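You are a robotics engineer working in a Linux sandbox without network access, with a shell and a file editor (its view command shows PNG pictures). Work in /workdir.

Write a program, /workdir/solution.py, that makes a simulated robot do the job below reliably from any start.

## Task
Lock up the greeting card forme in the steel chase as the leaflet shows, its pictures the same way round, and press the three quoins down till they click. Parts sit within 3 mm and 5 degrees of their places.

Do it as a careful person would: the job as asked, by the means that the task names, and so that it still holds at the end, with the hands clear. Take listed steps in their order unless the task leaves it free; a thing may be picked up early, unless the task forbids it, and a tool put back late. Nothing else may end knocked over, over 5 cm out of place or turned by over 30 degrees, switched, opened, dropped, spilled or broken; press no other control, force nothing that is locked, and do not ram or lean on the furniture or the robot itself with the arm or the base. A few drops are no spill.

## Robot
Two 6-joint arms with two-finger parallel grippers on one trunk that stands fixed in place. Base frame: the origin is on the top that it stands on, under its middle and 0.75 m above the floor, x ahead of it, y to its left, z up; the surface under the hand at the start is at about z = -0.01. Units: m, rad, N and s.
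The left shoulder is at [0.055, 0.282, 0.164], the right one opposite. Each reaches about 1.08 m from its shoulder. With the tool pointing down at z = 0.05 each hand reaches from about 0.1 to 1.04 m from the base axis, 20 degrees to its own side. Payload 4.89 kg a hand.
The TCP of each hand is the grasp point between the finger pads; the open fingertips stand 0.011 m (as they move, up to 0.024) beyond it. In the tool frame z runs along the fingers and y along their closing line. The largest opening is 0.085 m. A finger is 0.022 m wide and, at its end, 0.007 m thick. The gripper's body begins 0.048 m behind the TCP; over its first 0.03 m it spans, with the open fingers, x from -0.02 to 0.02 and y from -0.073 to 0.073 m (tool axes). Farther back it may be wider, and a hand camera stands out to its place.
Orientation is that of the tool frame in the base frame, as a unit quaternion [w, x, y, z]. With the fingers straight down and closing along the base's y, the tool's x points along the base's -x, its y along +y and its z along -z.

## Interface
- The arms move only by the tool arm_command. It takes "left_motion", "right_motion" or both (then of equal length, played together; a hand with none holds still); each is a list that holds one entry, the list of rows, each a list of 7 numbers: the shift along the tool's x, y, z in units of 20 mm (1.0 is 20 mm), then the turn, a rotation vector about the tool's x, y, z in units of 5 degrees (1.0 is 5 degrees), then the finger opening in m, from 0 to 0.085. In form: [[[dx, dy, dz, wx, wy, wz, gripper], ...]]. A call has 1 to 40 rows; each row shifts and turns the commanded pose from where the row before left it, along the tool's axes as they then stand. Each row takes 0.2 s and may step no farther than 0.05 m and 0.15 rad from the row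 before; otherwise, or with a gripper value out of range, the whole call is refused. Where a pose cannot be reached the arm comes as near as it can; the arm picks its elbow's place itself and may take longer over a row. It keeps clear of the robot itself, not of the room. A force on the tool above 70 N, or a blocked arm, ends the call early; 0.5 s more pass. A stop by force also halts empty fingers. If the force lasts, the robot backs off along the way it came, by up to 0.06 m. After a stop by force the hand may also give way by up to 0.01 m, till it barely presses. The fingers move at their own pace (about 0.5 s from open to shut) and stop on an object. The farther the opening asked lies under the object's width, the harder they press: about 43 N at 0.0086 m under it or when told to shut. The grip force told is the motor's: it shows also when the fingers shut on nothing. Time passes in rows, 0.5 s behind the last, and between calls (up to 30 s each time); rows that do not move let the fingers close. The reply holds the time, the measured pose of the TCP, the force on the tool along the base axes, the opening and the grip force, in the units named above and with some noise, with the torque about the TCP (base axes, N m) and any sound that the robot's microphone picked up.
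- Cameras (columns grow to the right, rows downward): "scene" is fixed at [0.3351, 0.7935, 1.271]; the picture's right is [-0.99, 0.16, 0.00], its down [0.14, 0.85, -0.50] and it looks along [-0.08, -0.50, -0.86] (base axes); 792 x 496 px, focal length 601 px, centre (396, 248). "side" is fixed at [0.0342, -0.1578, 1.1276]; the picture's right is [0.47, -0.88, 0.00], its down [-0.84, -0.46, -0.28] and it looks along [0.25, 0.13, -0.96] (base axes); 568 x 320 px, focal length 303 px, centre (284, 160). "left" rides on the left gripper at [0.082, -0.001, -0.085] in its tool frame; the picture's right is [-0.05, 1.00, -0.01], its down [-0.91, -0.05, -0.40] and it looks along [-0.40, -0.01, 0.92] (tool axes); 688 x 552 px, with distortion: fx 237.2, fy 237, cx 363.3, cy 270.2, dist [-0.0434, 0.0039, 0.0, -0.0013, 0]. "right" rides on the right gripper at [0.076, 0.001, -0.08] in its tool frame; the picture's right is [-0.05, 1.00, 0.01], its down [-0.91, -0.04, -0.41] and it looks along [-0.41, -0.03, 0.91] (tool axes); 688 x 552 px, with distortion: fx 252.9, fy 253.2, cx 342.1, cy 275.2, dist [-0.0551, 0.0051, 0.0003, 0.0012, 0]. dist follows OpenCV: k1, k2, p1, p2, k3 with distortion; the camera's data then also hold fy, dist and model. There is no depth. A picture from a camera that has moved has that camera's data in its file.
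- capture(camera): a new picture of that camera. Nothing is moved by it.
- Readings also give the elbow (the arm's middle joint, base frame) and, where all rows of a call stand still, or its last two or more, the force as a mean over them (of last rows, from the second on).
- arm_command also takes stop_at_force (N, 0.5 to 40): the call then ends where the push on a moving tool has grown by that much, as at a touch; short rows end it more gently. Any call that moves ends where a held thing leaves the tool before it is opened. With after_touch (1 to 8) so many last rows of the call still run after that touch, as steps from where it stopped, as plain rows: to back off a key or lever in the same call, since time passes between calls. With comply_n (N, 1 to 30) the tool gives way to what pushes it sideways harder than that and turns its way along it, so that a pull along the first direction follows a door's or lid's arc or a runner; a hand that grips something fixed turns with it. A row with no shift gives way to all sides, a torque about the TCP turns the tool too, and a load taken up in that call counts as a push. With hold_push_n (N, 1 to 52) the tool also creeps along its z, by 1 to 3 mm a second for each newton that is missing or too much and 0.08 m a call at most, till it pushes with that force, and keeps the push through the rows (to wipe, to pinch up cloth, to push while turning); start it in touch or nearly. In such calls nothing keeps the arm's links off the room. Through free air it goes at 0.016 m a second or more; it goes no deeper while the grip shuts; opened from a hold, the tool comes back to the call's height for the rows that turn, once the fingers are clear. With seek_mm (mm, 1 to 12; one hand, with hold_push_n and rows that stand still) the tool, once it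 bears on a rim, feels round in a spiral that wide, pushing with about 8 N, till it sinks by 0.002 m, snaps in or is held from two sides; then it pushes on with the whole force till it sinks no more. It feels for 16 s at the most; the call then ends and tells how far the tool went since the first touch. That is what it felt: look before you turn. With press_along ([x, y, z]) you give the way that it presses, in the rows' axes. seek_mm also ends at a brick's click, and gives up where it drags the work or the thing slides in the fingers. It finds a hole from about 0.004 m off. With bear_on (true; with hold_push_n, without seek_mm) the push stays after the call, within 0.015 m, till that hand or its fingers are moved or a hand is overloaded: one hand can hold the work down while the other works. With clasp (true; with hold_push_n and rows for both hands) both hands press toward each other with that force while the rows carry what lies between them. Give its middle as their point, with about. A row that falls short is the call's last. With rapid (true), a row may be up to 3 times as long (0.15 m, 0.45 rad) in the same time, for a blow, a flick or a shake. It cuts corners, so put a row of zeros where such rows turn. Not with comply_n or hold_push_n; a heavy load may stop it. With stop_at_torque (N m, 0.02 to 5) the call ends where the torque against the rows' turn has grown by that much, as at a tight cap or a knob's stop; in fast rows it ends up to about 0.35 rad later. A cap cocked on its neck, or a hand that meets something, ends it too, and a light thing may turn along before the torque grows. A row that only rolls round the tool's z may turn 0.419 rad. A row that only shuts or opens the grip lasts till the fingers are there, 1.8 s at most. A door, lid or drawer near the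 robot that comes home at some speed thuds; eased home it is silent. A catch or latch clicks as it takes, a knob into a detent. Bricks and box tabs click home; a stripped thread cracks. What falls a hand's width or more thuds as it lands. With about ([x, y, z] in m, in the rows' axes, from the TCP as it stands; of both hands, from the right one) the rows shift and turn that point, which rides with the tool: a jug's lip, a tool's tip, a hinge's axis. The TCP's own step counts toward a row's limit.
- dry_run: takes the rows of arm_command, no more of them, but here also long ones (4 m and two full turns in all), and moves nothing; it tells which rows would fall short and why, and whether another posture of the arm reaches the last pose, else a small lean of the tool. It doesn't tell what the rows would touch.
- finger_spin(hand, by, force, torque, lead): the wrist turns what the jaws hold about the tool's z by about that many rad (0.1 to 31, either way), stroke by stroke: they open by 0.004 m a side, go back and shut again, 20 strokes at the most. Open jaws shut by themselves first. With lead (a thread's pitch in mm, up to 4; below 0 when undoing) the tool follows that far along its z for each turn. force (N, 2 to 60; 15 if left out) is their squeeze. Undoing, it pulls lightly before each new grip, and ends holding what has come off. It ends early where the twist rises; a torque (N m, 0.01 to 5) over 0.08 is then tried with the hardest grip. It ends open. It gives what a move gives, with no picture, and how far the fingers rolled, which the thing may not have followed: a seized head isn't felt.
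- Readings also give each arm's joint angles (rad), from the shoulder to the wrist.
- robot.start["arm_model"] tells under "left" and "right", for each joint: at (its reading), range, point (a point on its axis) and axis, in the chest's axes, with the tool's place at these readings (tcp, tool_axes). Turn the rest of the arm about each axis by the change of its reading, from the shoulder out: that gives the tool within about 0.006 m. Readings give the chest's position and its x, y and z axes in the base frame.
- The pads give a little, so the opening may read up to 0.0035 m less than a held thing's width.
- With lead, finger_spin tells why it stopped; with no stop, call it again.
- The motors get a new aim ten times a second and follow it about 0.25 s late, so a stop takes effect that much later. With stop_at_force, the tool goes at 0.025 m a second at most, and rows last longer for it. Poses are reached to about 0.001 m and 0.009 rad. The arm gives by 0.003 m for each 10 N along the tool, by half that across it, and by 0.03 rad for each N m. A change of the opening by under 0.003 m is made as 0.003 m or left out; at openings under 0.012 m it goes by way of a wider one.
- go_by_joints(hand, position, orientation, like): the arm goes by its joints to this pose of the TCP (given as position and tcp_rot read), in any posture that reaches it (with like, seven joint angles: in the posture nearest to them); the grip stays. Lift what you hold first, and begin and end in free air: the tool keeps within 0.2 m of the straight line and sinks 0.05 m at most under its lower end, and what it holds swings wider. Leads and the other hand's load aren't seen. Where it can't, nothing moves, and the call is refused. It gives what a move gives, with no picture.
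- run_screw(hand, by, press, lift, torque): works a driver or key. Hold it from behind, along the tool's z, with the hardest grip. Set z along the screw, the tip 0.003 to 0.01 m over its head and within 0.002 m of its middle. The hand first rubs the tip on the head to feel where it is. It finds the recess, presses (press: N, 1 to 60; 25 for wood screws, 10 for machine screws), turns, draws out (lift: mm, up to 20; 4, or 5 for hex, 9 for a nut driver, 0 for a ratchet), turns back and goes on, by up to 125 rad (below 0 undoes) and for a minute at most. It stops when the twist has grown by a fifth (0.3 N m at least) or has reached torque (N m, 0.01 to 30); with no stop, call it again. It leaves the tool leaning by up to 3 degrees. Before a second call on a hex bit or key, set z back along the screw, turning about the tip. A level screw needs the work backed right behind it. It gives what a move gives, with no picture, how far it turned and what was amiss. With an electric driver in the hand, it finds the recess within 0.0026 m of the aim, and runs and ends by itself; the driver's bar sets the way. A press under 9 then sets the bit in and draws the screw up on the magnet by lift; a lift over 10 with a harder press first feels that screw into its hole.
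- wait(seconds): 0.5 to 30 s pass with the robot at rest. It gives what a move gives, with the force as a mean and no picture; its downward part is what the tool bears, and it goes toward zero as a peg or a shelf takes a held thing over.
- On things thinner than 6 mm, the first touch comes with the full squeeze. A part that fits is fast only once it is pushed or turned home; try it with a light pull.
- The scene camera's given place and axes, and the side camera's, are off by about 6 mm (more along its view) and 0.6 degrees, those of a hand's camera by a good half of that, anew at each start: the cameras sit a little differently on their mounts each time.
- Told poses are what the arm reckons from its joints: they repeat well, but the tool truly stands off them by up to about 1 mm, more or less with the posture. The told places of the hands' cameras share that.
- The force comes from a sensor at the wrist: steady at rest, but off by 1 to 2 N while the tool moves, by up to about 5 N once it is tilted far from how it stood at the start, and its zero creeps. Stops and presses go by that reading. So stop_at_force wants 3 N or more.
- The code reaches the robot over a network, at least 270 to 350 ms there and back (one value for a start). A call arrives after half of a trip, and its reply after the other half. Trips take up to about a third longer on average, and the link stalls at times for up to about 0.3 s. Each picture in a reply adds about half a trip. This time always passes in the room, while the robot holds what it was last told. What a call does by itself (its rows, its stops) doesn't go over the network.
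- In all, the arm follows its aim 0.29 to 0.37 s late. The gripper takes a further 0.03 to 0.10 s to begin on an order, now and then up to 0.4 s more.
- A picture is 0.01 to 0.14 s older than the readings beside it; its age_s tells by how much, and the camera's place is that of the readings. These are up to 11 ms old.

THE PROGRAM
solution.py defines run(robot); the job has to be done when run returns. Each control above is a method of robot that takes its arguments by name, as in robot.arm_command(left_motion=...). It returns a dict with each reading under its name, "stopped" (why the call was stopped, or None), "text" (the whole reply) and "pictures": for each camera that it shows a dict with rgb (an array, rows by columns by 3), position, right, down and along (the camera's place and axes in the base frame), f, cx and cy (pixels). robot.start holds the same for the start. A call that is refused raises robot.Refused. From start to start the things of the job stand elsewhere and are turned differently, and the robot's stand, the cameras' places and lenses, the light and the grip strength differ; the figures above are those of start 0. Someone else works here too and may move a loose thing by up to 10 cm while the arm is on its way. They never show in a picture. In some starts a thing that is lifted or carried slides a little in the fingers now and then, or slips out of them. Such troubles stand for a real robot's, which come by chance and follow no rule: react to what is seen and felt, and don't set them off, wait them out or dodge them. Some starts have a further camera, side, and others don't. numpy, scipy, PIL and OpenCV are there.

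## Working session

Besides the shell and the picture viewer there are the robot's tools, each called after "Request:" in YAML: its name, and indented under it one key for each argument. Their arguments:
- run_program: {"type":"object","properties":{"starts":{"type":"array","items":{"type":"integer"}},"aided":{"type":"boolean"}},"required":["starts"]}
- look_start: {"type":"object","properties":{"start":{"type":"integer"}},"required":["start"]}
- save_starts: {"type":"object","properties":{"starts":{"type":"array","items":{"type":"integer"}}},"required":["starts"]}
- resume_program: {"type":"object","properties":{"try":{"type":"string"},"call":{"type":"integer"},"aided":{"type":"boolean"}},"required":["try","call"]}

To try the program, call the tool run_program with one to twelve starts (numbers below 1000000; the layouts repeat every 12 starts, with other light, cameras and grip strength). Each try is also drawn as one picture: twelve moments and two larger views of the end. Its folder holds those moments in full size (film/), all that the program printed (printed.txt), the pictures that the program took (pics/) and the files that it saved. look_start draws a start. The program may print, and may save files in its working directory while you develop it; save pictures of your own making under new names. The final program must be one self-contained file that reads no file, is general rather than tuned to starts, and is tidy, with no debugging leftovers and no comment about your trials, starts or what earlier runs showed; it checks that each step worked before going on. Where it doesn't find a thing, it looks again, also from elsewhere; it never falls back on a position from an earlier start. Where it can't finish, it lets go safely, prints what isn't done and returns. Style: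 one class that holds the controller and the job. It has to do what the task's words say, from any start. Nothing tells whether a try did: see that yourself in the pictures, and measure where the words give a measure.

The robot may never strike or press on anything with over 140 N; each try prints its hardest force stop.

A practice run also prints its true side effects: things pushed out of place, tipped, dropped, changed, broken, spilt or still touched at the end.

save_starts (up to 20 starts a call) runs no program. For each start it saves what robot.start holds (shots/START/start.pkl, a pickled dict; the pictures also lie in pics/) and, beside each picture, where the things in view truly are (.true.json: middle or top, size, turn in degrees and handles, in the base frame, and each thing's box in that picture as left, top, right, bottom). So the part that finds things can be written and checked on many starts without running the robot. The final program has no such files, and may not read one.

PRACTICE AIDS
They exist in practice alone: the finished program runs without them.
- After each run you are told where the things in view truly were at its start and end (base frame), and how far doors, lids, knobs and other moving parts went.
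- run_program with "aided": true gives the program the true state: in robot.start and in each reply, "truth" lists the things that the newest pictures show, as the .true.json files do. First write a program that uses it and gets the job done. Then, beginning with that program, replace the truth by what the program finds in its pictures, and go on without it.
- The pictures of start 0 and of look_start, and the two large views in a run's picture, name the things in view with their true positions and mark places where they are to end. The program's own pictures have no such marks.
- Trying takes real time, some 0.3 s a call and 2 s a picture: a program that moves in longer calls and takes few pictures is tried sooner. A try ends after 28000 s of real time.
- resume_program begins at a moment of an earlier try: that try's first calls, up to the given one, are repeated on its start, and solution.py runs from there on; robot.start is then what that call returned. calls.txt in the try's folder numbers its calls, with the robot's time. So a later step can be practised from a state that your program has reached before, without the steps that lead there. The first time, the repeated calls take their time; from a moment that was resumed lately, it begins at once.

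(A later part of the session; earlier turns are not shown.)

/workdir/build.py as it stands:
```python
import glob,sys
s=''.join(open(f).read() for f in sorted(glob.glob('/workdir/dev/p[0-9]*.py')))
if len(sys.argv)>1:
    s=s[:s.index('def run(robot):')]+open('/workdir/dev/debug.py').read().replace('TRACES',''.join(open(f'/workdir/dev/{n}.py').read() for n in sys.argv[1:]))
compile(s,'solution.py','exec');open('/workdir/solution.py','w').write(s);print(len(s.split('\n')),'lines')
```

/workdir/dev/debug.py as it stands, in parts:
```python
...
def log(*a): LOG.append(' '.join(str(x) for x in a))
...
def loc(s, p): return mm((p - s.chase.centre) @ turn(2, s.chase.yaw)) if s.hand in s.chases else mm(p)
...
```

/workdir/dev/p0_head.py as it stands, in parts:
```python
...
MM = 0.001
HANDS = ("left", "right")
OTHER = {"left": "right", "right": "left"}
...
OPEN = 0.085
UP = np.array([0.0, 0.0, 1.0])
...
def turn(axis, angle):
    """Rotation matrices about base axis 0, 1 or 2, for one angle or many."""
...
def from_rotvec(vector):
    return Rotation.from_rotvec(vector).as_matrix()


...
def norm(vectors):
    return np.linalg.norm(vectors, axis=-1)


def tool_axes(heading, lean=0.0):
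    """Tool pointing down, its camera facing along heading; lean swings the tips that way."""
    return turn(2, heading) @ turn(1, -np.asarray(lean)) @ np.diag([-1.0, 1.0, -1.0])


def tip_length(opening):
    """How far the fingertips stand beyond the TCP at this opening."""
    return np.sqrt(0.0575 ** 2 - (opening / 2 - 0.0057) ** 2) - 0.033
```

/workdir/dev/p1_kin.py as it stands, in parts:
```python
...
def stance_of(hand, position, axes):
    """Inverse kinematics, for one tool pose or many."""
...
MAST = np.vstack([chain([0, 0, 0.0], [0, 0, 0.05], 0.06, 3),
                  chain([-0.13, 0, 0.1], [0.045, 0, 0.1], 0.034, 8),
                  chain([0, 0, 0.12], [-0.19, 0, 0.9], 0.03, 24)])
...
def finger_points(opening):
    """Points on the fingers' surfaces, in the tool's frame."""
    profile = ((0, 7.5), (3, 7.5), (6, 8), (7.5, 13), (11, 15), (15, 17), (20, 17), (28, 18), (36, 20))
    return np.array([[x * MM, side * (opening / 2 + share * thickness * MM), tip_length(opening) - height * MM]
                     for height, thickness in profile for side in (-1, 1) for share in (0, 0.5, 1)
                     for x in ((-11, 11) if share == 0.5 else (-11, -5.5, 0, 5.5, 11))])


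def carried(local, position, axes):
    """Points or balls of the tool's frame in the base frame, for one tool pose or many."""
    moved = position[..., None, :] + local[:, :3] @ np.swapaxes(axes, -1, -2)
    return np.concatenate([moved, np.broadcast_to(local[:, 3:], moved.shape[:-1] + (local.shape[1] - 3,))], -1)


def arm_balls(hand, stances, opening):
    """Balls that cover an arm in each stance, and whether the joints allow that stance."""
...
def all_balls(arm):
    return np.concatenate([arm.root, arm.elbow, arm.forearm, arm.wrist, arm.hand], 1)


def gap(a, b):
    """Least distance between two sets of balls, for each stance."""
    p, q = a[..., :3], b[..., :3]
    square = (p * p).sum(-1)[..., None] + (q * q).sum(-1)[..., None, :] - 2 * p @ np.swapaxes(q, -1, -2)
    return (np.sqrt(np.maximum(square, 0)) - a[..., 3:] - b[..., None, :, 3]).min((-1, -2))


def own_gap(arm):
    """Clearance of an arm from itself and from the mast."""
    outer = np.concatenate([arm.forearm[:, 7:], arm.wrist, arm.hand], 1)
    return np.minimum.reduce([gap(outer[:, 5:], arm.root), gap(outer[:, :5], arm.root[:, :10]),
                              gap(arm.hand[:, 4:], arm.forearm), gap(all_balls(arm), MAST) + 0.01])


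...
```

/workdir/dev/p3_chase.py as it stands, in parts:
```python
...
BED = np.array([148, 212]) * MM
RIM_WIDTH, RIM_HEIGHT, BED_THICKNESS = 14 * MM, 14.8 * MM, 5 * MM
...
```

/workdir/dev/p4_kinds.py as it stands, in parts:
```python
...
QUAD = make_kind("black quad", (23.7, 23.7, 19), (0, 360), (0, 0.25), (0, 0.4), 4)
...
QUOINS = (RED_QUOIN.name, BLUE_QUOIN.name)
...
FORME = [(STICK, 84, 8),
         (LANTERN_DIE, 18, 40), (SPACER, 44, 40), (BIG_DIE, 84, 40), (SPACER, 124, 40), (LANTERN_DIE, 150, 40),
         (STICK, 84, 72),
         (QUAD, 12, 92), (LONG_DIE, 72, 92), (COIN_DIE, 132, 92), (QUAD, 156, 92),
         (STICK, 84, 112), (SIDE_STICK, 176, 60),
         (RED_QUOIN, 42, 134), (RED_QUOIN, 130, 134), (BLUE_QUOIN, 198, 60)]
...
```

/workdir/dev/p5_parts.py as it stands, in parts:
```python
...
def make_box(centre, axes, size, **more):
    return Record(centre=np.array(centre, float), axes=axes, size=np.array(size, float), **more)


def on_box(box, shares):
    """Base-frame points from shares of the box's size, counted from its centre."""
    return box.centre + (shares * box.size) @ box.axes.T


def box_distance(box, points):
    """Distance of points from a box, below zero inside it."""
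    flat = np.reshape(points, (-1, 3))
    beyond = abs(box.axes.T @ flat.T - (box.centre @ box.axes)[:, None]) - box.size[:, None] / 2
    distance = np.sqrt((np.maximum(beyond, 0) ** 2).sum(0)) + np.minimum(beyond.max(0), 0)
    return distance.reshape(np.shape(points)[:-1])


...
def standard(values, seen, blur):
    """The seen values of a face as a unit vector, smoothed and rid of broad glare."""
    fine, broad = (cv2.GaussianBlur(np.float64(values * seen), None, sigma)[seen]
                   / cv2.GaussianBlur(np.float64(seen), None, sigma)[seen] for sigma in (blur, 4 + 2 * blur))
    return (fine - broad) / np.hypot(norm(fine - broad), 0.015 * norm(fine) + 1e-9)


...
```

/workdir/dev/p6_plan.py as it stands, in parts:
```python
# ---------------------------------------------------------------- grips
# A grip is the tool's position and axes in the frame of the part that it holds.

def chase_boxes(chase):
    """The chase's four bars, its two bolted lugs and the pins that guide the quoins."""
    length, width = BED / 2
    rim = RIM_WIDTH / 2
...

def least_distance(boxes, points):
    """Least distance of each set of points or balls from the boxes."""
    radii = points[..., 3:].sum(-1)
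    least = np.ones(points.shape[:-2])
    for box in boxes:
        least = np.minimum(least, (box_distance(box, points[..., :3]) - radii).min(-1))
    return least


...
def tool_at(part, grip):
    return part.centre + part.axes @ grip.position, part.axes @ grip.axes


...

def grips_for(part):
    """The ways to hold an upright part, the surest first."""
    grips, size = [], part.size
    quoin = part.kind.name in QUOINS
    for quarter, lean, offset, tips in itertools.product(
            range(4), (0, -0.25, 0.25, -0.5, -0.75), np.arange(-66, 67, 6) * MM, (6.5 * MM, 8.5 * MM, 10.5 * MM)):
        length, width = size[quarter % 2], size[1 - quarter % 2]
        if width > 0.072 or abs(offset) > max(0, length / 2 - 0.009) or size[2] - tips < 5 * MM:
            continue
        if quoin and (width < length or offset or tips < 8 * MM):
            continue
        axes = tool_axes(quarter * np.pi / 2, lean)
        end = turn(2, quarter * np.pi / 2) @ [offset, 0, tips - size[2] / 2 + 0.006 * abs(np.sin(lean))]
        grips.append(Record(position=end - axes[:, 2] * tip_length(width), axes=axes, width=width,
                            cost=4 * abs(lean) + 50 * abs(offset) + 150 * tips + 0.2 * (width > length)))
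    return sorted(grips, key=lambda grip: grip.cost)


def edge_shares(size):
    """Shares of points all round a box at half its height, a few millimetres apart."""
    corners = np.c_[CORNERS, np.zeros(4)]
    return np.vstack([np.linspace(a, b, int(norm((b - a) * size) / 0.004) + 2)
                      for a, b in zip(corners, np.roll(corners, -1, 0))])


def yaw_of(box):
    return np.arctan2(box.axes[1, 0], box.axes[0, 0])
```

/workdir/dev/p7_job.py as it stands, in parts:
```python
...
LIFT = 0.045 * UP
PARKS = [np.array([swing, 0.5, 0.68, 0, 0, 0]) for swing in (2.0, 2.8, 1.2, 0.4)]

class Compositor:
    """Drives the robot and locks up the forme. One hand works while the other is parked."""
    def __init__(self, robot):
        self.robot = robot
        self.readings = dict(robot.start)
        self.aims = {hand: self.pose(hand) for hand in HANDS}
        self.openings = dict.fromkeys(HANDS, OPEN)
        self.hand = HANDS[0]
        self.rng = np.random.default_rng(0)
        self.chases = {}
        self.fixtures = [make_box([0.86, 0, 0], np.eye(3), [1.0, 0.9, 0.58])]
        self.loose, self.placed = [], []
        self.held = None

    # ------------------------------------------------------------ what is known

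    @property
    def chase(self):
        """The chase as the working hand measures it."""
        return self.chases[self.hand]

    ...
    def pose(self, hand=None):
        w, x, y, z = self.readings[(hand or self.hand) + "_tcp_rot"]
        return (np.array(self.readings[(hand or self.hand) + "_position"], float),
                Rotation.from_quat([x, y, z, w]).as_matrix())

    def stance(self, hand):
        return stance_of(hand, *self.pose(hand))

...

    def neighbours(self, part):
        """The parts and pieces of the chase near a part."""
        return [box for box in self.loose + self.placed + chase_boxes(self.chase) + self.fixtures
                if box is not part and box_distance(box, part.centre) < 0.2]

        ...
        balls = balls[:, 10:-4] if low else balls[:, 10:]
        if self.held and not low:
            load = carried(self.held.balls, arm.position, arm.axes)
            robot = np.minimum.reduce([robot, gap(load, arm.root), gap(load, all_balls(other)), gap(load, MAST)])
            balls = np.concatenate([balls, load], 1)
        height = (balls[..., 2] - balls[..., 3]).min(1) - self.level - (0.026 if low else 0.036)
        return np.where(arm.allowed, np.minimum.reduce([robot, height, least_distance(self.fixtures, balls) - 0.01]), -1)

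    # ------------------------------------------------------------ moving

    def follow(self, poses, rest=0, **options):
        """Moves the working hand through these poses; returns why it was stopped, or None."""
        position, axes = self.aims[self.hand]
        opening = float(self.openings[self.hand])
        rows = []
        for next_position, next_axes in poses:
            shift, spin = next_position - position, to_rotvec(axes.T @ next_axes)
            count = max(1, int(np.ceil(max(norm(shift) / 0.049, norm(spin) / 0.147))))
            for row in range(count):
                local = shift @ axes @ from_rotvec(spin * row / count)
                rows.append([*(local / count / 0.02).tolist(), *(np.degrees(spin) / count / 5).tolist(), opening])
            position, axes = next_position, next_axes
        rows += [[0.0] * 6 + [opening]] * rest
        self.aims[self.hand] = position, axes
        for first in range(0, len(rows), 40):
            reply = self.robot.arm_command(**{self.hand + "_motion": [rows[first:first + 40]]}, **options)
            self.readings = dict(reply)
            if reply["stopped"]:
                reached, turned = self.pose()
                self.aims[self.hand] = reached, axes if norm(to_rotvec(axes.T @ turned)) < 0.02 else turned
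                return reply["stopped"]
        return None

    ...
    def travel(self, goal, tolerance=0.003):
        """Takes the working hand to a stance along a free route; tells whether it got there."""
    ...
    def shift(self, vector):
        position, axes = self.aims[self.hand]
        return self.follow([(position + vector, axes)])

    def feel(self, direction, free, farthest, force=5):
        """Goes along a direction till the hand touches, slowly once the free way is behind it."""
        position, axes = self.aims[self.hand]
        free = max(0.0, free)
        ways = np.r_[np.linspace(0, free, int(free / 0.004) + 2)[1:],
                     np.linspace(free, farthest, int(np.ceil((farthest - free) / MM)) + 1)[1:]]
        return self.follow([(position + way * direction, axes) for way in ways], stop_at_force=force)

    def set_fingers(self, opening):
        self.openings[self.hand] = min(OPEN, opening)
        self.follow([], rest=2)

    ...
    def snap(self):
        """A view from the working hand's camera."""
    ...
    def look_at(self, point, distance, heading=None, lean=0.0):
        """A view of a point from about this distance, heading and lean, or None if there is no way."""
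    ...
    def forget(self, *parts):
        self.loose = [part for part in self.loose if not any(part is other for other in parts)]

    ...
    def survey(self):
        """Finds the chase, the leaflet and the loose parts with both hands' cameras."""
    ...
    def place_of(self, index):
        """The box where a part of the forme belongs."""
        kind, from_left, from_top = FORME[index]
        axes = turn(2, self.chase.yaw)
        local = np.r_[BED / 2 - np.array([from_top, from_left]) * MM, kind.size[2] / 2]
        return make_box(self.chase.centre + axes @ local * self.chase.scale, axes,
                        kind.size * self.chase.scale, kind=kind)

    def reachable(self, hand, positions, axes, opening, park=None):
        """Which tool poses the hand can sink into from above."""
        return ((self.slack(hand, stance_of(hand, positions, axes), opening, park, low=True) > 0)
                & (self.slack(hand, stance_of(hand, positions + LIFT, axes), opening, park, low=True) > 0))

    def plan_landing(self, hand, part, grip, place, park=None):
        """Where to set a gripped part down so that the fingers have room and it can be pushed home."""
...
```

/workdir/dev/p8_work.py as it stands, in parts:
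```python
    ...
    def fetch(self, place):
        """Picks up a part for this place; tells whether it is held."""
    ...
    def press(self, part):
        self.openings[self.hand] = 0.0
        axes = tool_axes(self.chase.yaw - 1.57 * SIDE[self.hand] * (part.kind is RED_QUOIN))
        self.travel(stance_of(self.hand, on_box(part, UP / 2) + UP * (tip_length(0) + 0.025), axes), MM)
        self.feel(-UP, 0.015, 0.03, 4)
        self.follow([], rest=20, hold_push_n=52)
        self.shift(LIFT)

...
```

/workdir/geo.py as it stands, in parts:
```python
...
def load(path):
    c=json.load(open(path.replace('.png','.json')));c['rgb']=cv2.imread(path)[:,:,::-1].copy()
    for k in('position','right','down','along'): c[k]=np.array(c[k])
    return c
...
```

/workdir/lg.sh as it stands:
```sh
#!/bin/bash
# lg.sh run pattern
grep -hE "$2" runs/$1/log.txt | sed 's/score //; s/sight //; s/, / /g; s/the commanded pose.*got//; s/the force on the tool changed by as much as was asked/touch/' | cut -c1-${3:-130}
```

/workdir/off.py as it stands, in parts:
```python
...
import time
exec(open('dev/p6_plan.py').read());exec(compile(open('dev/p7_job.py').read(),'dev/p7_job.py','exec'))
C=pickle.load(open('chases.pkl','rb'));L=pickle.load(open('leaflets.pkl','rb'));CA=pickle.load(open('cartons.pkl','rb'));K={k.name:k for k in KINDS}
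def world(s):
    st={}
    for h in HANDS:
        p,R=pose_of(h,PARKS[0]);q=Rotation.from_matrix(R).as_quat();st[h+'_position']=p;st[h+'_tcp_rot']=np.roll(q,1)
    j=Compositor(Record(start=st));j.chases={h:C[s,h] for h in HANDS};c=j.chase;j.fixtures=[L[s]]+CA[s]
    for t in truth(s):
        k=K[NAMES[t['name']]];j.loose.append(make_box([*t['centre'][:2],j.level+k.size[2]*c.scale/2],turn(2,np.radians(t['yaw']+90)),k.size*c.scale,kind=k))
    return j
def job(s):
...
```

```bash
cd /workdir && cat > dev/quoin.py <<'EOF'
def work(s):
    s.survey()
    def tell(tag):
        s.snap(); T = [t for t in s.robot.truth if 'quoin' in t['name'] and norm(t['centre'] - s.chase.centre) < 0.14]
        log(tag, [(t['name'][:4], loc(s, np.array(t['centre'])), t['tilt']) for t in T]); return T
    for index in (13, 14, 15):
        for _ in range(3):
            if s.held or s.fetch(s.place_of(index)): break
        place = s.place_of(index); inward = place.axes[:, int(index == 15)]
        landing = s.plan_landing(s.hand, s.held.part, s.held.grip, place); p, R = tool_at(landing, s.held.grip)
        s.travel(stance_of(s.hand, p + LIFT, R), MM); log('target', loc(s, p), loc(s, place.centre)); tell('above')
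        s.feel(-UP, 0.024, 0.047, 6); tell('down')
        s.follow([], rest=10, hold_push_n=10); tell('down10')
        s.follow([], rest=10, hold_push_n=25); tell('down25')
        s.set_fingers(s.held.grip.width + 0.004); s.held = None; s.aims[s.hand] = s.pose(); s.shift(LIFT)
        s.placed.append(Record(**vars(landing), kind=place.kind)); s.look_at(place.centre, 0.16); tell('free')
    for part in s.placed[-3:]:
        s.press(part); tell('pressed')
    s.look_at(s.chase.centre, 0.2)
Compositor.work = work
EOF
python build.py traces resume quoin
```

```text
1435 lines
```

Request:
resume_program:
  try: "010_start11"
  call: 479
  aided: true

```text
start 11: the program ran to its end; ended at 1336 s after 71 calls; force stops 0; side effects: none; picture: runs/013_start11/film.png
truly, at the start (base frame, m): long wooden stick middle [0.352, 0.212, 0.003], turned -162.0 degrees; copper lantern die middle [0.146, 0.232, 0.006], turned 118.0 degrees; green spacer middle [0.108, -0.255, 0.004], turned 77.0 degrees; big brass die middle [0.442, -0.327, 0.006], turned -40.0 degrees; green spacer middle [0.197, -0.256, 0.004], turned -82.0 degrees; copper lantern die middle [0.301, -0.559, 0.006], turned -132.0 degrees; long wooden stick middle [0.343, 0.082, 0.003], turned -97.0 degrees; black quad middle [0.439, -0.103, 0.004], turned -119.0 degrees; long brass die middle [0.516, -0.276, 0.006], turned 72.0 degrees; small coin die middle [0.286, -0.274, 0.006], turned 179.0 degrees; black quad middle [0.344, -0.482, 0.004], turned -135.0 degrees; long wooden stick middle [0.165, 0.013, 0.003], turned 96.0 degrees; dark side stick middle [0.109, -0.11, 0.003], turned -17.0 degrees; red spring quoin middle [0.195, 0.144, 0.004], turned 48.0 degrees; red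 spring quoin middle [0.416, -0.206, 0.004], turned -107.0 degrees; blue spring quoin middle [0.434, 0.315, 0.004], turned 110.0 degrees
truly, at the end (base frame, m): long wooden stick middle [0.357, -0.095, 0.007], turned 97.0 degrees; copper lantern die middle [0.32, -0.036, 0.01], turned -83.0 degrees; green spacer middle [0.332, -0.136, 0.008], turned -83.0 degrees; big brass die middle [0.327, -0.098, 0.01], turned -83.0 degrees; green spacer middle [0.323, -0.06, 0.008], turned -83.0 degrees; copper lantern die middle [0.334, -0.161, 0.01], turned -83.0 degrees; long wooden stick middle [0.259, -0.107, 0.007], turned -83.0 degrees; black quad middle [0.27, -0.036, 0.008], turned -173.0 degrees; long brass die middle [0.277, -0.093, 0.01], turned -83.0 degrees; small coin die middle [0.284, -0.15, 0.01], turned -173.0 degrees; black quad middle [0.286, -0.173, 0.008], turned -173.0 degrees; long wooden stick middle [0.297, -0.102, 0.007], turned 97.0 degrees; dark side stick middle [0.318, -0.189, 0.007], turned -83.0 degrees; red spring quoin middle [0.242, -0.153, 0.009], turned -83.0 degrees; red spring quoin middle [0.232, -0.069, 0.009], turned 96.0 degrees; blue spring quoin middle [0.32, -0.21, 0.009], turned 97.0 degrees
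calls 550 pictures 24 cpu 2 clock 1335.6
```

```bash
cd /workdir && ./lg.sh 013_start11 'REPLY|follow|target|above|down|free|pressed' 200 | sed "s/(left hand)//; s/'//g" | grep -v 'REPLY None {} \[\]'
```

```text
target [-57.6 61.4 30.0] [-57.6 61.4 9.2]
above [(red  [-58.7 62.4 54.2] 0)]
 482 l follow {stop_at_force: 6} stopped in row 30 : touch;  [-57.9 61.1 30.8] F [0.  0.2 1. ] 
down [(red  [-57.7 62.3 10.2] 0)]
 484 l follow {hold_push_n: 10} None [-57.6 61.2 30.7] F [-1.6  1.5  8.3] 
down10 [(red  [-57.7 62.3 10.2] 0)]
 486 l follow {hold_push_n: 25} None [-57.1 61.0 26.4] F [-2.6  3.1 23.7] 
down25 [(red  [-57.8 61.3 10.2] 0)]
free [(red  [-57.8 61.3 10.2] 0)]
 497 l follow {stop_at_force: 6} None [-69.4 277.9 24.8] F [0.5 0.1 0.3] 
target [-57.6 -23.0 30.0] [-57.6 -23.0 9.2]
above [(red  [-57.3 -22.3 54.2] 0) (red  [-57.8 61.3 10.2] 0)]
 503 l follow {stop_at_force: 6} stopped in row 21 : touch;  [-58.0 -22.7 41.2] F [-0.5 -0.4  0.2] 
down [(red  [-57.3 -22.3 20.2] 0) (red  [-57.8 61.3 10.2] 0)]
 505 l follow {hold_push_n: 10} None [-57.7 -23.3 31.0] F [-4.3  0.8  5.4] 
down10 [(red  [-57.3 -22.3 10.2] 0) (red  [-57.8 61.3 10.2] 0)]
 507 REPLY None {heard: snap} [heard: snap]
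 507 l follow {hold_push_n: 25} None [-57.2 -23.0 26.6] F [-3.5  4.2 23.4] 
down25 [(red  [-58.3 -22.2 9.2] 0) (red  [-57.8 61.3 10.2] 0)]
free [(red  [-58.3 -22.2 9.2] 0) (red  [-57.8 61.3 10.2] 0)]
 517 l follow {stop_at_force: 6} None [185.7 420.8 25.3] F [ 0.1 -0.2  0. ] 
target [13.4 -88.3 31.4] [13.4 -88.3 9.2]
above [(red  [-58.3 -22.2 9.2] 0) (red  [-57.8 61.3 10.2] 0) (blue [13.8 -86.8 54.2] 0)]
 523 l follow {stop_at_force: 6} None [13.9 -88.6 31.8] F [-0.6  0.4  3.9] 
down [(red  [-58.3 -22.2 9.2] 0) (red  [-57.8 61.3 10.2] 0) (blue [13.7 -87.8 10.2] 0)]
 525 l follow {hold_push_n: 10} None [13.9 -88.7 31.7] F [-1.7  2.4  9.2] 
down10 [(red  [-58.3 -22.2 9.2] 0) (red  [-57.8 61.3 10.2] 0) (blue [13.7 -87.8 10.2] 0)]
 527 REPLY None {heard: snap} [heard: snap]
 527 l follow {hold_push_n: 25} None [13.5 -89.4 27.9] F [-6.7  4.4 23.4] 
down25 [(red  [-58.3 -22.2 9.2] 0) (red  [-57.8 61.3 10.2] 0) (blue [12.7 -87.7 9.2] 0)]
free [(red  [-58.3 -22.2 9.2] 0) (red  [-57.8 61.3 10.2] 0) (blue [12.7 -87.7 9.2] 0)]
 535 l follow {stop_at_force: 4} stopped in row 16 : touch;  [-57.5 61.1 43.8] F [-0.1  0.3  0.4] 
 536 REPLY None {heard: snap} [heard: snap]
 536 l follow {hold_push_n: 52} None [-58.0 61.2 42.1] F [-7.9 13.3 52.9] 
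pressed [(red  [-58.3 -22.2 9.2] 0) (red  [-58.7 62.4 9.2] 0) (blue [12.7 -87.7 9.2] 0)]
 540 l follow {stop_at_force: 4} stopped in row 17 : touch;  [-57.8 -23.2 42.7] F [ 0.5 -0.2  1. ] 
 541 l follow {hold_push_n: 52} None [-57.8 -23.2 42.2] F [-7.2 14.8 54.1] 
pressed [(red  [-58.3 -22.2 9.2] 0) (red  [-58.7 62.4 9.2] 0) (blue [12.7 -87.7 9.2] 0)]
 545 l follow {stop_at_force: 4} stopped in row 18 : touch;  [13.3 -88.8 42.9] F [-0.1 -0.7  0.9] 
 546 l follow {hold_push_n: 52} None [13.4 -89.0 42.2] F [-8.8 14.  51.9] 
pressed [(red  [-58.3 -22.2 9.2] 0) (red  [-58.7 62.4 9.2] 0) (blue [12.7 -87.7 9.2] 0)]
```

```bash
cd /workdir && mkdir -p old && cp -r dev old/dev_ctx2 && python - <<'EOF'
import re
s=open('dev/p6_plan.py').read()
a=s.index('def grips_for(part):'); b=s.index('def edge_shares')
s=s[:a]+'''def standing(part):
    """The same box with its axes reordered so that the last one points up."""
    order = np.roll(np.arange(3), -1 - np.argmax(abs(part.axes[2])))
    sign = np.sign(part.axes[2, order[2]])
    return make_box(part.centre, part.axes[:, order] * [1, sign, sign], part.size[order], kind=part.kind)


def turns_left(part):
    """How many quarter turns between the fingers it takes to set a part upright."""
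    up = np.argmax(abs(part.axes[2]))
    if up == 2:
        return 0 if part.axes[2, 2] > 0 else 2
    return 1 if part.size[1 - up] < WIDEST else 2


def make_grip(part, tips, axes, width, cost, swing=0.0):
    """A grip from the fingertips' place and the tool's axes in the frame of the standing part."""
    into_part = part.axes.T @ standing(part).axes
    return Record(position=into_part @ (tips - axes[:, 2] * tip_length(width)), axes=into_part @ axes,
                  width=width, cost=cost, swing=swing)


def carrying_grips(part, leans=(0, -0.25, 0.25, -0.5, -0.75), askew=((0, 0),)):
    """Grips that carry a part as it lies. Askew are the twists and rolls that the jaws take out."""
    grips, size = [], standing(part).size
    for quarter, lean, offset, tips, (twist, roll) in itertools.product(
            range(4), leans, np.arange(-66, 67, 6) * MM, (6.5 * MM, 8.5 * MM, 10.5 * MM), askew):
        length, width = size[quarter % 2], size[1 - quarter % 2]
        if width > WIDEST or abs(offset) > max(0, length / 2 - 0.009) or size[2] - tips < 5 * MM:
            continue
        frame = turn(2, quarter * np.pi / 2)
        height = max(tips, size[2] - 0.025) - size[2] / 2 + 0.006 * abs(np.sin(lean))
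        cost = 4 * abs(lean) + 8 * abs(twist) + 8 * abs(roll) + 50 * abs(offset) + 150 * tips + 0.2 * (width > length)
        grips.append(make_grip(part, frame @ [offset, 0, height], frame @ turn(0, roll) @ tool_axes(twist, lean),
                               width, cost))
    return grips


def turning_grips(part):
    """Slanting grips whose swing by a quarter turn brings a fallen part nearer to upright."""
    grips, size = [], standing(part).size
    for quarter, lean in itertools.product(range(4), (-0.87, 0.7, -1.0, 0.57)):
        length, width = size[quarter % 2], size[1 - quarter % 2]
        ahead = min(5 * MM, length / 2 - 0.011 * np.cos(lean) - 3 * MM) * np.sign(lean)
        down = min(5 * MM, size[2] / 2 - 0.011 * abs(np.sin(lean)) - 3 * MM)
        grips.append(make_grip(part, turn(2, quarter * np.pi / 2) @ [ahead, 0, -down],
                               tool_axes(quarter * np.pi / 2, lean), width, 10 * width, np.sign(lean) * np.pi / 2))
    return [grip for grip in grips if grip.width < WIDEST and turns_left(swung(part, grip)) < turns_left(part)]


def swung(part, grip):
    """A part as it lies flat after the swing of a grip."""
    tilt = Rotation.align_vectors([UP], [standing(part).axes[:, 2]])[0].as_matrix()
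    return make_box(part.centre, tilt @ part.axes @ from_rotvec(grip.swing * grip.axes[:, 1]), part.size, kind=part.kind)


'''+s[b:]
s=s.replace("# A grip is the tool's position and axes in the frame of the part that it holds.\n","# A grip is the tool's position and axes in the frame of the part that it holds.\n\nWIDEST = 0.072\n\n")
open('dev/p6_plan.py','w').write(s)
EOF
cat off.py | cut -c1-220; cat ds.py | cut -c1-160; python -c "
import scipy,cv2,numpy,sys;print(scipy.__version__,cv2.__version__,numpy.__version__,sys.version)
import json,glob
f=glob.glob('shots/0/pics/*scene*.true.json')[0];d=json.load(open(f));print(str(d)[:700])"
```

```text
from ds import *
import time
exec(open('dev/p6_plan.py').read());exec(compile(open('dev/p7_job.py').read(),'dev/p7_job.py','exec'))
C=pickle.load(open('chases.pkl','rb'));L=pickle.load(open('leaflets.pkl','rb'));CA=pickle.load(open('cartons.pkl','rb'));K={k.name:k for k in KINDS}
def world(s):
    st={}
    for h in HANDS:
        p,R=pose_of(h,PARKS[0]);q=Rotation.from_matrix(R).as_quat();st[h+'_position']=p;st[h+'_tcp_rot']=np.roll(q,1)
    j=Compositor(Record(start=st));j.chases={h:C[s,h] for h in HANDS};c=j.chase;j.fixtures=[L[s]]+CA[s]
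    for t in truth(s):
        k=K[NAMES[t['name']]];j.loose.append(make_box([*t['centre'][:2],j.level+k.size[2]*c.scale/2],turn(2,np.radians(t['yaw']+90)),k.size*c.scale,kind=k))
    return j
def job(s):
    j=world(s);o=f'{s}: ';t0=time.time()
    for i,(k,_,_) in enumerate(FORME):
        p=[p for p in j.loose if p.kind is k][0];pl=j.place_of(i);P=j.plan_pick(p,pl)
        if P is None: o+=f'\n   [{i} {k.name} NONE {p.centre.round(3)} {np.degrees(np.arctan2(p.axes[1,0],p.axes[0,0])):.0f}]'
        else:
            l=j.plan_landing(P.hand,p,P.grip,pl,P.park);b=((pl.centre-l.centre)@pl.axes*1000).round()[:2].astype(int)
            o+=f' {P.hand[0]}{P.cost:.1f}'+(f'p{P.park[0]}' if P.park[0]!=2 else '')+(f'({b[0]},{b[1]})' if s==0 or i in(11,12) else '');j.hand=P.hand
        j.forget(p);j.placed.append(pl)
    return o+f' t={time.time()-t0:.0f}'
if __name__=='__main__':
    from multiprocessing import Pool
    for o in Pool(2).imap(job,range(12)): print(o)
import pickle,glob,os,sys
from geo import truth
for _f in sorted(glob.glob('/workdir/dev/p[0-6]*.py')): exec(compile(open(_f).read(),_f,'exec'))
def st_pose(st,h):
    w,x,y,z=st[h+'_tcp_rot'];return np.array(st[h+'_position']),Rotation.from_quat([x,y,z,w]).as_matrix()
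def to_view(l):
    p=dict(l['pic']);p['rgb']=cv2.imdecode(p['rgb'],1);v=make_view(p);h=l['hand'];st=l['state']
    if h in HANDS:
        o=OTHER[h];me=arm_balls(h,stance_of(h,*st_pose(st,h))[None],OPEN);ot=arm_balls(o,stance_of(o,*st_pose(st,o))[None],OPEN)
        mask_robot(v,*st_pose(st,h),st[h+'_opening'],np.vstack([MAST,me.root[0],all_balls(ot)[0]]))
    v.hand=h;v.tag=l['tag'];v.log=l
    return v
def dataset(s,tags=None):
    L=pickle.load(open(f'/workdir/runs/008_start{s}/data.pkl','rb'))
    return [to_view(l) for l in L if 'pic' in l and (tags is None or l['tag'] in tags)],{l['hand']:l['p'][2]-tip_length(0.016) for l in L if l['tag']=='touch'}
def true_scale(s): return [t for t in truth(s) if t['name']=='long wooden stick'][0]['size'][0]/0.168
def prep(s,tags):
    C=pickle.load(open('/workdir/chases.pkl','rb'));V,_=dataset(s,tags)
    for v in V:
        mount_camera(v,C[s,v.hand].mount);im,ok=plan_picture(v,plan_grid(np.array([0.25,0,0]),(0.22,0.55),0.008));v.white=np.median(im[ok],0);v.chase=C[s,v.hand
    return V
NAMES={'long wooden stick':'long stick','dark side stick':'side stick','green spacer':'green spacer','black quad':'black quad','red spring quoin':'red quoin','b
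1.16.1 4.12.0 2.3.5 3.13.15 (main, Aug  5 2026, 12:25:43) [GCC 15.3.0]
{'time_s': 0.0, 'things': [{'name': 'long wooden stick', 'centre': [0.185, 0.17, -0.001], 'size': [0.172, 0.016, 0.017], 'yaw': 83.0, 'tilt': 0, 'foot_top_z': [-0.01, 0.008], 'box': [411, 285, 420, 318]}, {'name': 'copper lantern die', 'centre': [0.237, -0.478, 0.002], 'size': [0.037, 0.049, 0.024], 'yaw': -96.0, 'tilt': 0, 'foot_top_z': [-0.01, 0.014], 'box': [349, 79, 367, 95]}, {'name': 'green spacer', 'centre': [0.459, -0.072, 0.0], 'size': [0.016, 0.049, 0.02], 'yaw': 102.0, 'tilt': 0, 'foot_top_z': [-0.01, 0.01], 'box': [280, 206, 301, 220]}, {'name': 'big brass die', 'centre': [0.296, -0.325, 0.002], 'size': [0.065, 0.049, 0.024], 'yaw': -115.0, 'tilt': 0, 'foot_top_z': [-0.01, 0.014]
```

```bash
cd /workdir && python - <<'EOF'
s=open('dev/p7_job.py').read()
a=s.index('    def neighbours(self, part):'); b=s.index('    # ------------------------------------------------------------ moving')
s=s[:a]+'''    def things(self, but=None):
        """All that is known to stand on the table."""
        frame = chase_boxes(self.chase) if self.hand in self.chases else []
        return [box for box in self.loose + self.placed + self.fixtures + frame if box is not but]

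    def neighbours(self, part):
        return [box for box in self.things(part) if box_distance(box, part.centre) < 0.2]

    def slack(self, hand, stances, opening=OPEN, park=None, among=None):
        """Room to spare in each stance.

        The arm keeps above all that lies on the table, unless it is to reach down among some boxes.
        """
        arm = arm_balls(hand, stances, opening)
        other = arm_balls(OTHER[hand], (self.stance(OTHER[hand]) if park is None else park)[None], OPEN)
        balls = all_balls(arm)
        robot = np.minimum(own_gap(arm), gap(balls, all_balls(other))) - 0.025
        if among is None:
            balls, floor = balls[:, 10:], self.level + 0.036
            among = self.fixtures + [part for part in self.loose if part.centre[2] > self.level + 0.016]
            if self.held:
                load = carried(self.held.balls, arm.position, arm.axes)
                robot = np.minimum.reduce([robot, gap(load, arm.root), gap(load, all_balls(other)), gap(load, MAST)])
                balls = np.concatenate([balls, load], 1)
        else:
            balls, floor = balls[:, 10:-4], self.level + 0.006
        height = (balls[..., 2] - balls[..., 3]).min(1) - floor
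        room = np.where(arm.allowed, np.minimum(robot, height), -1)
        close = room > -0.03
        room[close] = np.minimum(room[close], least_distance(among, balls[close]) - 0.007)
        return room

'''+s[b:]
a=s.index('    def reachable(self')
s=s[:a]+'''    def reachable(self, hand, positions, axes, opening, park, boxes):
        """Which tool poses the hand can sink into from above."""
        free = self.slack(hand, stance_of(hand, positions, axes), opening, park, boxes) > 0
        free[free] = self.slack(hand, stance_of(hand, positions[free] + LIFT, axes[free]), opening, park, boxes) > 0
        return free

    def picks(self, part, grips, boxes):
        """Plans to take a part by one of these grips, the surest first."""
        if not grips:
            return
        positions, axes = map(np.array, zip(*(tool_at(part, grip) for grip in grips)))
        spans = np.round([abs(grip.axes[:, 1]) @ np.minimum(part.size, max(0.04, grip.width)) for grip in grips], 4)
        near = [box for box in boxes if box_distance(box, part.centre) < 0.15] + ground_boxes(self.chase)
        cost, openings = np.full(len(grips), np.inf), spans.copy()
        for span, spare in itertools.product(set(spans), (0.007, 0.012, 0.02)):
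            index = np.flatnonzero(spans == span)
            fingers = carried(finger_points(min(OPEN, span + spare)), positions[index], axes[index])
            index = index[least_distance(near, fingers) > 1.5 * MM]
            cost[index] = [grips[i].cost + 0.01 / spare for i in index]
            openings[index] = min(OPEN, span + spare)
        for park in PARKS:
            plans = []
            for hand, opening in itertools.product(HANDS, set(openings[cost < np.inf])):
                index = np.flatnonzero((openings == opening) & (cost < np.inf))
                plans += [Record(cost=cost[i] + 0.5 * (hand != self.hand), hand=hand, park=park, grip=grips[i],
                                 opening=opening, position=positions[i], axes=axes[i])
                          for i in index[self.reachable(hand, positions[index], axes[index], opening, park, boxes)]]
            yield from sorted(plans, key=lambda plan: plan.cost)

    def plan_landing(self, plan, place, boxes):
        """Where to set a part down in the chase so that the fingers have room and it can be pushed home."""
        steps = [0.0] if place.kind.name in QUOINS else np.arange(5, 40, 2) * MM
        backs = np.array([(x, y, 0) for x in steps for y in steps])
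        near = [box for box in boxes if box_distance(box, place.centre) < 0.15]
        rim = on_box(place, edge_shares(place.size) - 0.4 * UP)
        if len(backs) > 1:
            rim = np.vstack([rim, place.centre + 2 * MM * UP - (place.axes * (place.size / 2 + 0.012)).T[:2]])
            backs = backs[least_distance(near, rim - (backs @ place.axes.T)[:, None]) > 1.5 * MM]
        for way in range(place.kind.ways * (len(backs) > 0)):
            landing = make_box(place.centre, turn(2, 2 * np.pi * way / place.kind.ways) @ place.axes, place.size,
                               kind=place.kind)
            position, axes = tool_at(landing, plan.grip)
            if not self.reachable(plan.hand, position[None], axes[None], plan.grip.width + 0.005, plan.park, boxes)[0]:
                continue
            fingers = carried(finger_points(plan.grip.width + 0.004), position - backs @ place.axes.T, axes)
            room = least_distance(near, fingers[:, :len(fingers[0]) * 7 // 9])
            best = np.argmin(backs.sum(1) + 12 * np.maximum(0, 3 * MM - room))
            if room[best] > MM:
                landing.centre = place.centre - place.axes @ backs[best]
                return landing
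        return None

    def plan_rest(self, plan, part, place, boxes):
        """A roomy spot on the table to set a part down on, from where it can be taken further."""
        flat, count = swung(part, plan.grip), 1500
        box = standing(flat)
        spots = self.chase.centre + self.rng.uniform(*TABLE_ROOM, (count, 3)) @ turn(2, self.chase.yaw).T
        spots[:, 2] = self.level + box.size[2] / 2
        yaws = self.rng.uniform(-np.pi, np.pi, count)
        rim = carried(on_box(box, edge_shares(box.size)) - box.centre, spots, turn(2, yaws))
        room = least_distance(boxes + ground_boxes(self.chase)[1:], rim - UP * box.size[2] / 2)
        cost = (0.5 * norm(spots - part.centre) + abs(spots[:, 0] - 0.33) + 0.02 * abs(yaws)
                - 8 * np.minimum(room, 0.05))
        order = np.array([i for i in np.argsort(cost) if room[i] > 0.028], int)
        axes = turn(2, yaws[order]) @ flat.axes
        free = self.reachable(plan.hand, spots[order] + axes @ plan.grip.position, axes @ plan.grip.axes,
                              plan.opening, plan.park, boxes)
        for spot, turned in zip(spots[order][free][:8], axes[free]):
            landing = make_box(spot, turned, part.size, kind=part.kind)
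            if self.plan_step(landing, place, boxes):
                return landing
        return None

    def plan_step(self, part, place, boxes):
        """A move that takes an upright part into the chase, or turns a fallen one; or None."""
        upright = not turns_left(part)
        grips = carrying_grips(part) if upright else turning_grips(part)
        if upright and part.kind.name in QUOINS:
            grips = [grip for grip in grips if grip.width == part.size.max()]
        for plan in self.picks(part, grips, boxes):
            plan.into_chase = upright
            plan.landing = self.plan_landing(plan, place, boxes) if upright else self.plan_rest(plan, part, place, boxes)
            if plan.landing:
                return plan
        return None

    def plan_move(self, part, place):
        """The next step for a loose part or, where there is none, a move to a better spot; or None."""
        boxes = self.things(part)
        plan = standing(part).axes[2, 2] > 0.997 and self.plan_step(part, place, boxes)
        if plan:
            return plan
        for grips in (carrying_grips(part), carrying_grips(part, STEEP, ASKEW)):
            for plan in itertools.islice(self.picks(part, grips, boxes), 6):
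                plan.into_chase, plan.landing = False, self.plan_rest(plan, part, place, boxes)
                if plan.landing:
                    return plan
        return None

'''
s=s.replace('''PARKS = [''','''TABLE_ROOM = (-0.16, -0.36, 0), (0.2, 0.36, 0)
STEEP = (0, -0.25, 0.25, -0.5, 0.5, -0.75, -1.0)
ASKEW = list(itertools.product((0, -0.4, 0.4), (0, -0.25, 0.25)))
PARKS = [''')
s=s.replace('''        self.held = None

    # ---''','''        self.held = None
        self.clicks = 0

    # ---''',1)
s=s.replace('''            self.readings = dict(reply)
''','''            self.readings = dict(reply)
            self.clicks += any(sound in str(reply.get("heard")) for sound in ("snap", "click"))
''')
open('dev/p7_job.py','w').write(s)
s=open('dev/p6_plan.py').read()
s=s.replace('''def least_distance(''','''def ground_boxes(chase):
    """The table and the chase's bed."""
    return [make_box(chase.centre - UP * (BED_THICKNESS + 0.5), np.eye(3), [3, 3, 1]),
            make_box(chase.centre - UP * BED_THICKNESS / 2, turn(2, chase.yaw), [*BED * chase.scale, BED_THICKNESS])]


def least_distance(''',1)
open('dev/p6_plan.py','w').write(s)
s=open('off.py').read()
a=s.index('def job(s):')
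s=s[:a]+'''def job(s):
    j=world(s);o=f'{s}: ';t0=time.time()
    for i,(k,_,_) in enumerate(FORME):
        p=[p for p in j.loose if p.kind is k][0];pl=j.place_of(i);P=j.plan_move(p,pl)
        if P is None: o+=f'\\n   [{i} {k.name} NONE {p.centre.round(3)} {np.degrees(yaw_of(p)):.0f}]'
        else:
            j.hand=P.hand
            if P.cost>2.6 or not P.into_chase: o+=f' {i}{P.hand[0]}{P.cost:.1f}'+(f'p{P.park[0]}' if P.park[0]!=2 else '')+('' if P.into_chase else f' REST{P.landing.centre.round(2)}')
        j.forget(p);j.placed.append(pl)
    return o+f' t={time.time()-t0:.0f}'
if __name__=='__main__':
    from multiprocessing import Pool
    for o in Pool(2).imap(job,range(12)): print(o)
'''
open('off.py','w').write(s)
EOF
export OMP_NUM_THREADS=1; timeout 550 python off.py
```

```text
0:  1r3.0 6r7.8 7l3.0 9r5.0 11r5.8 12r5.2 t=24
1:  0l2.8 1l5.0 2l2.7 4l2.8 6l4.0 11l4.8 12l4.2 t=18
2:  1l3.9 3l3.0
   [7 black quad NONE [0.15  0.371 0.003] -167] 11r4.8 12r4.2 13r3.0 t=16
3:  8r3.0 11r4.8 12r4.2 13r5.7 REST[ 0.32 -0.48  0.  ] t=17
4:  11l5.8 12l4.5 14l3.3 t=19
5:  7r5.0 11l4.8 12l4.9 t=17
6:  11r4.8 12r4.2 t=19
7:  3r3.0 5r2.7 7l3.0 9r4.0 11r5.8 12r4.5 t=24
8:  0r3.8 7r4.5 9r3.5 10r3.5 11r4.8 12r4.5 13r3.0 t=18
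9:  1r4.2 7r4.9 11r4.8 12r4.5 15r3.7 REST[ 0.33 -0.39  0.  ] t=10
10:  2l4.0 4l3.6 8r3.0 11r5.8 12r5.2 14r3.0 t=24
11:  11r4.8 12r4.2 t=19
```

```bash
cd /workdir && cat > t7.py <<'EOF'
from off import *
j=world(2);p=[p for p in j.loose if p.kind is QUAD and p.centre[1]>0.3][0]
G=carrying_grips(p,STEEP,ASKEW);P,A=map(np.array,zip(*(tool_at(p,g) for g in G)))
for h in HANDS:
  for park in PARKS[:2]:
    st=stance_of(h,P,A);sl=j.slack(h,st,0.032,park,j.things(p));arm=arm_balls(h,st,0.032);ot=arm_balls(OTHER[h],park[None],OPEN)
    for i in list(np.argsort(-sl)[:2])+list(np.argsort(-sl+0.003*np.array([g.cost for g in G]))[:1]):
        print(h,park[0],round(sl[i],4),st[i].round(2),round(G[i].cost,1),'own',own_gap(arm)[i].round(3),'other',gap(all_balls(arm),all_balls(ot))[i].round(3),'hand/root',[gap(arm.hand[i:i+1,k],r.root[i:i+1] if r is arm else r.root).round(3)[0] for r in(arm,ot) for k in(slice(-4,None),slice(0,-4))])
EOF
export OMP_NUM_THREADS=1; python t7.py | sed 's/np.float64//g'; python - <<'EOF'
import cv2,glob
im=cv2.imread(glob.glob('/workdir/shots/2/pics/*scene.png')[0]);print(im.shape)
cv2.imwrite('/workdir/pics/a.png',cv2.resize(im[300:480,360:600],None,fx=2.5,fy=2.5,interpolation=cv2.INTER_CUBIC))
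EOF
```

```text
left 2.0 -0.0039 [0.03 0.27 0.18 0.83 0.31 0.03] 9.5 own 0.021 other 0.543 hand/root [(0.021), (0.027), (0.677), (0.631)]
left 2.0 -0.004 [0.03 0.27 0.18 0.83 0.31 0.03] 9.8 own 0.021 other 0.543 hand/root [(0.021), (0.026), (0.677), (0.632)]
left 2.0 -0.0128 [ 0.45  0.28  0.15  0.99  0.19 -0.12] 5.0 own 0.012 other 0.564 hand/root [(0.012), (0.026), (0.693), (0.682)]
left 2.8 -0.0039 [0.03 0.27 0.18 0.83 0.31 0.03] 9.5 own 0.021 other 0.543 hand/root [(0.021), (0.027), (0.677), (0.631)]
left 2.8 -0.004 [0.03 0.27 0.18 0.83 0.31 0.03] 9.8 own 0.021 other 0.543 hand/root [(0.021), (0.026), (0.677), (0.632)]
left 2.8 -0.0128 [ 0.45  0.28  0.15  0.99  0.19 -0.12] 5.0 own 0.012 other 0.564 hand/root [(0.012), (0.026), (0.693), (0.682)]
right 2.0 -0.0039 [-1.02  0.76  0.18  0.19 -0.86  1.01] 9.5 own 0.089 other 0.021 hand/root [(0.501), (0.385), (0.021), (0.037)]
right 2.0 -0.004 [-1.02  0.76  0.18  0.19 -0.86  1.01] 9.8 own 0.089 other 0.021 hand/root [(0.501), (0.385), (0.021), (0.036)]
right 2.0 -0.0187 [-1.2   0.66  0.24 -0.42 -0.28 -0.54] 3.0 own 0.049 other 0.006 hand/root [(0.567), (0.326), (0.006), (0.008)]
right 2.8 -0.0039 [-1.02  0.76  0.18  0.19 -0.86  1.01] 9.5 own 0.089 other 0.021 hand/root [(0.501), (0.385), (0.021), (0.042)]
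right 2.8 -0.004 [-1.02  0.76  0.18  0.19 -0.86  1.01] 9.8 own 0.089 other 0.021 hand/root [(0.501), (0.385), (0.021), (0.042)]
right 2.8 -0.0163 [-1.16  0.84  0.24  0.32 -0.39 -2.28] 3.0 own 0.037 other 0.009 hand/root [(0.457), (0.396), (0.009), (0.013)]
(496, 792, 3)
```

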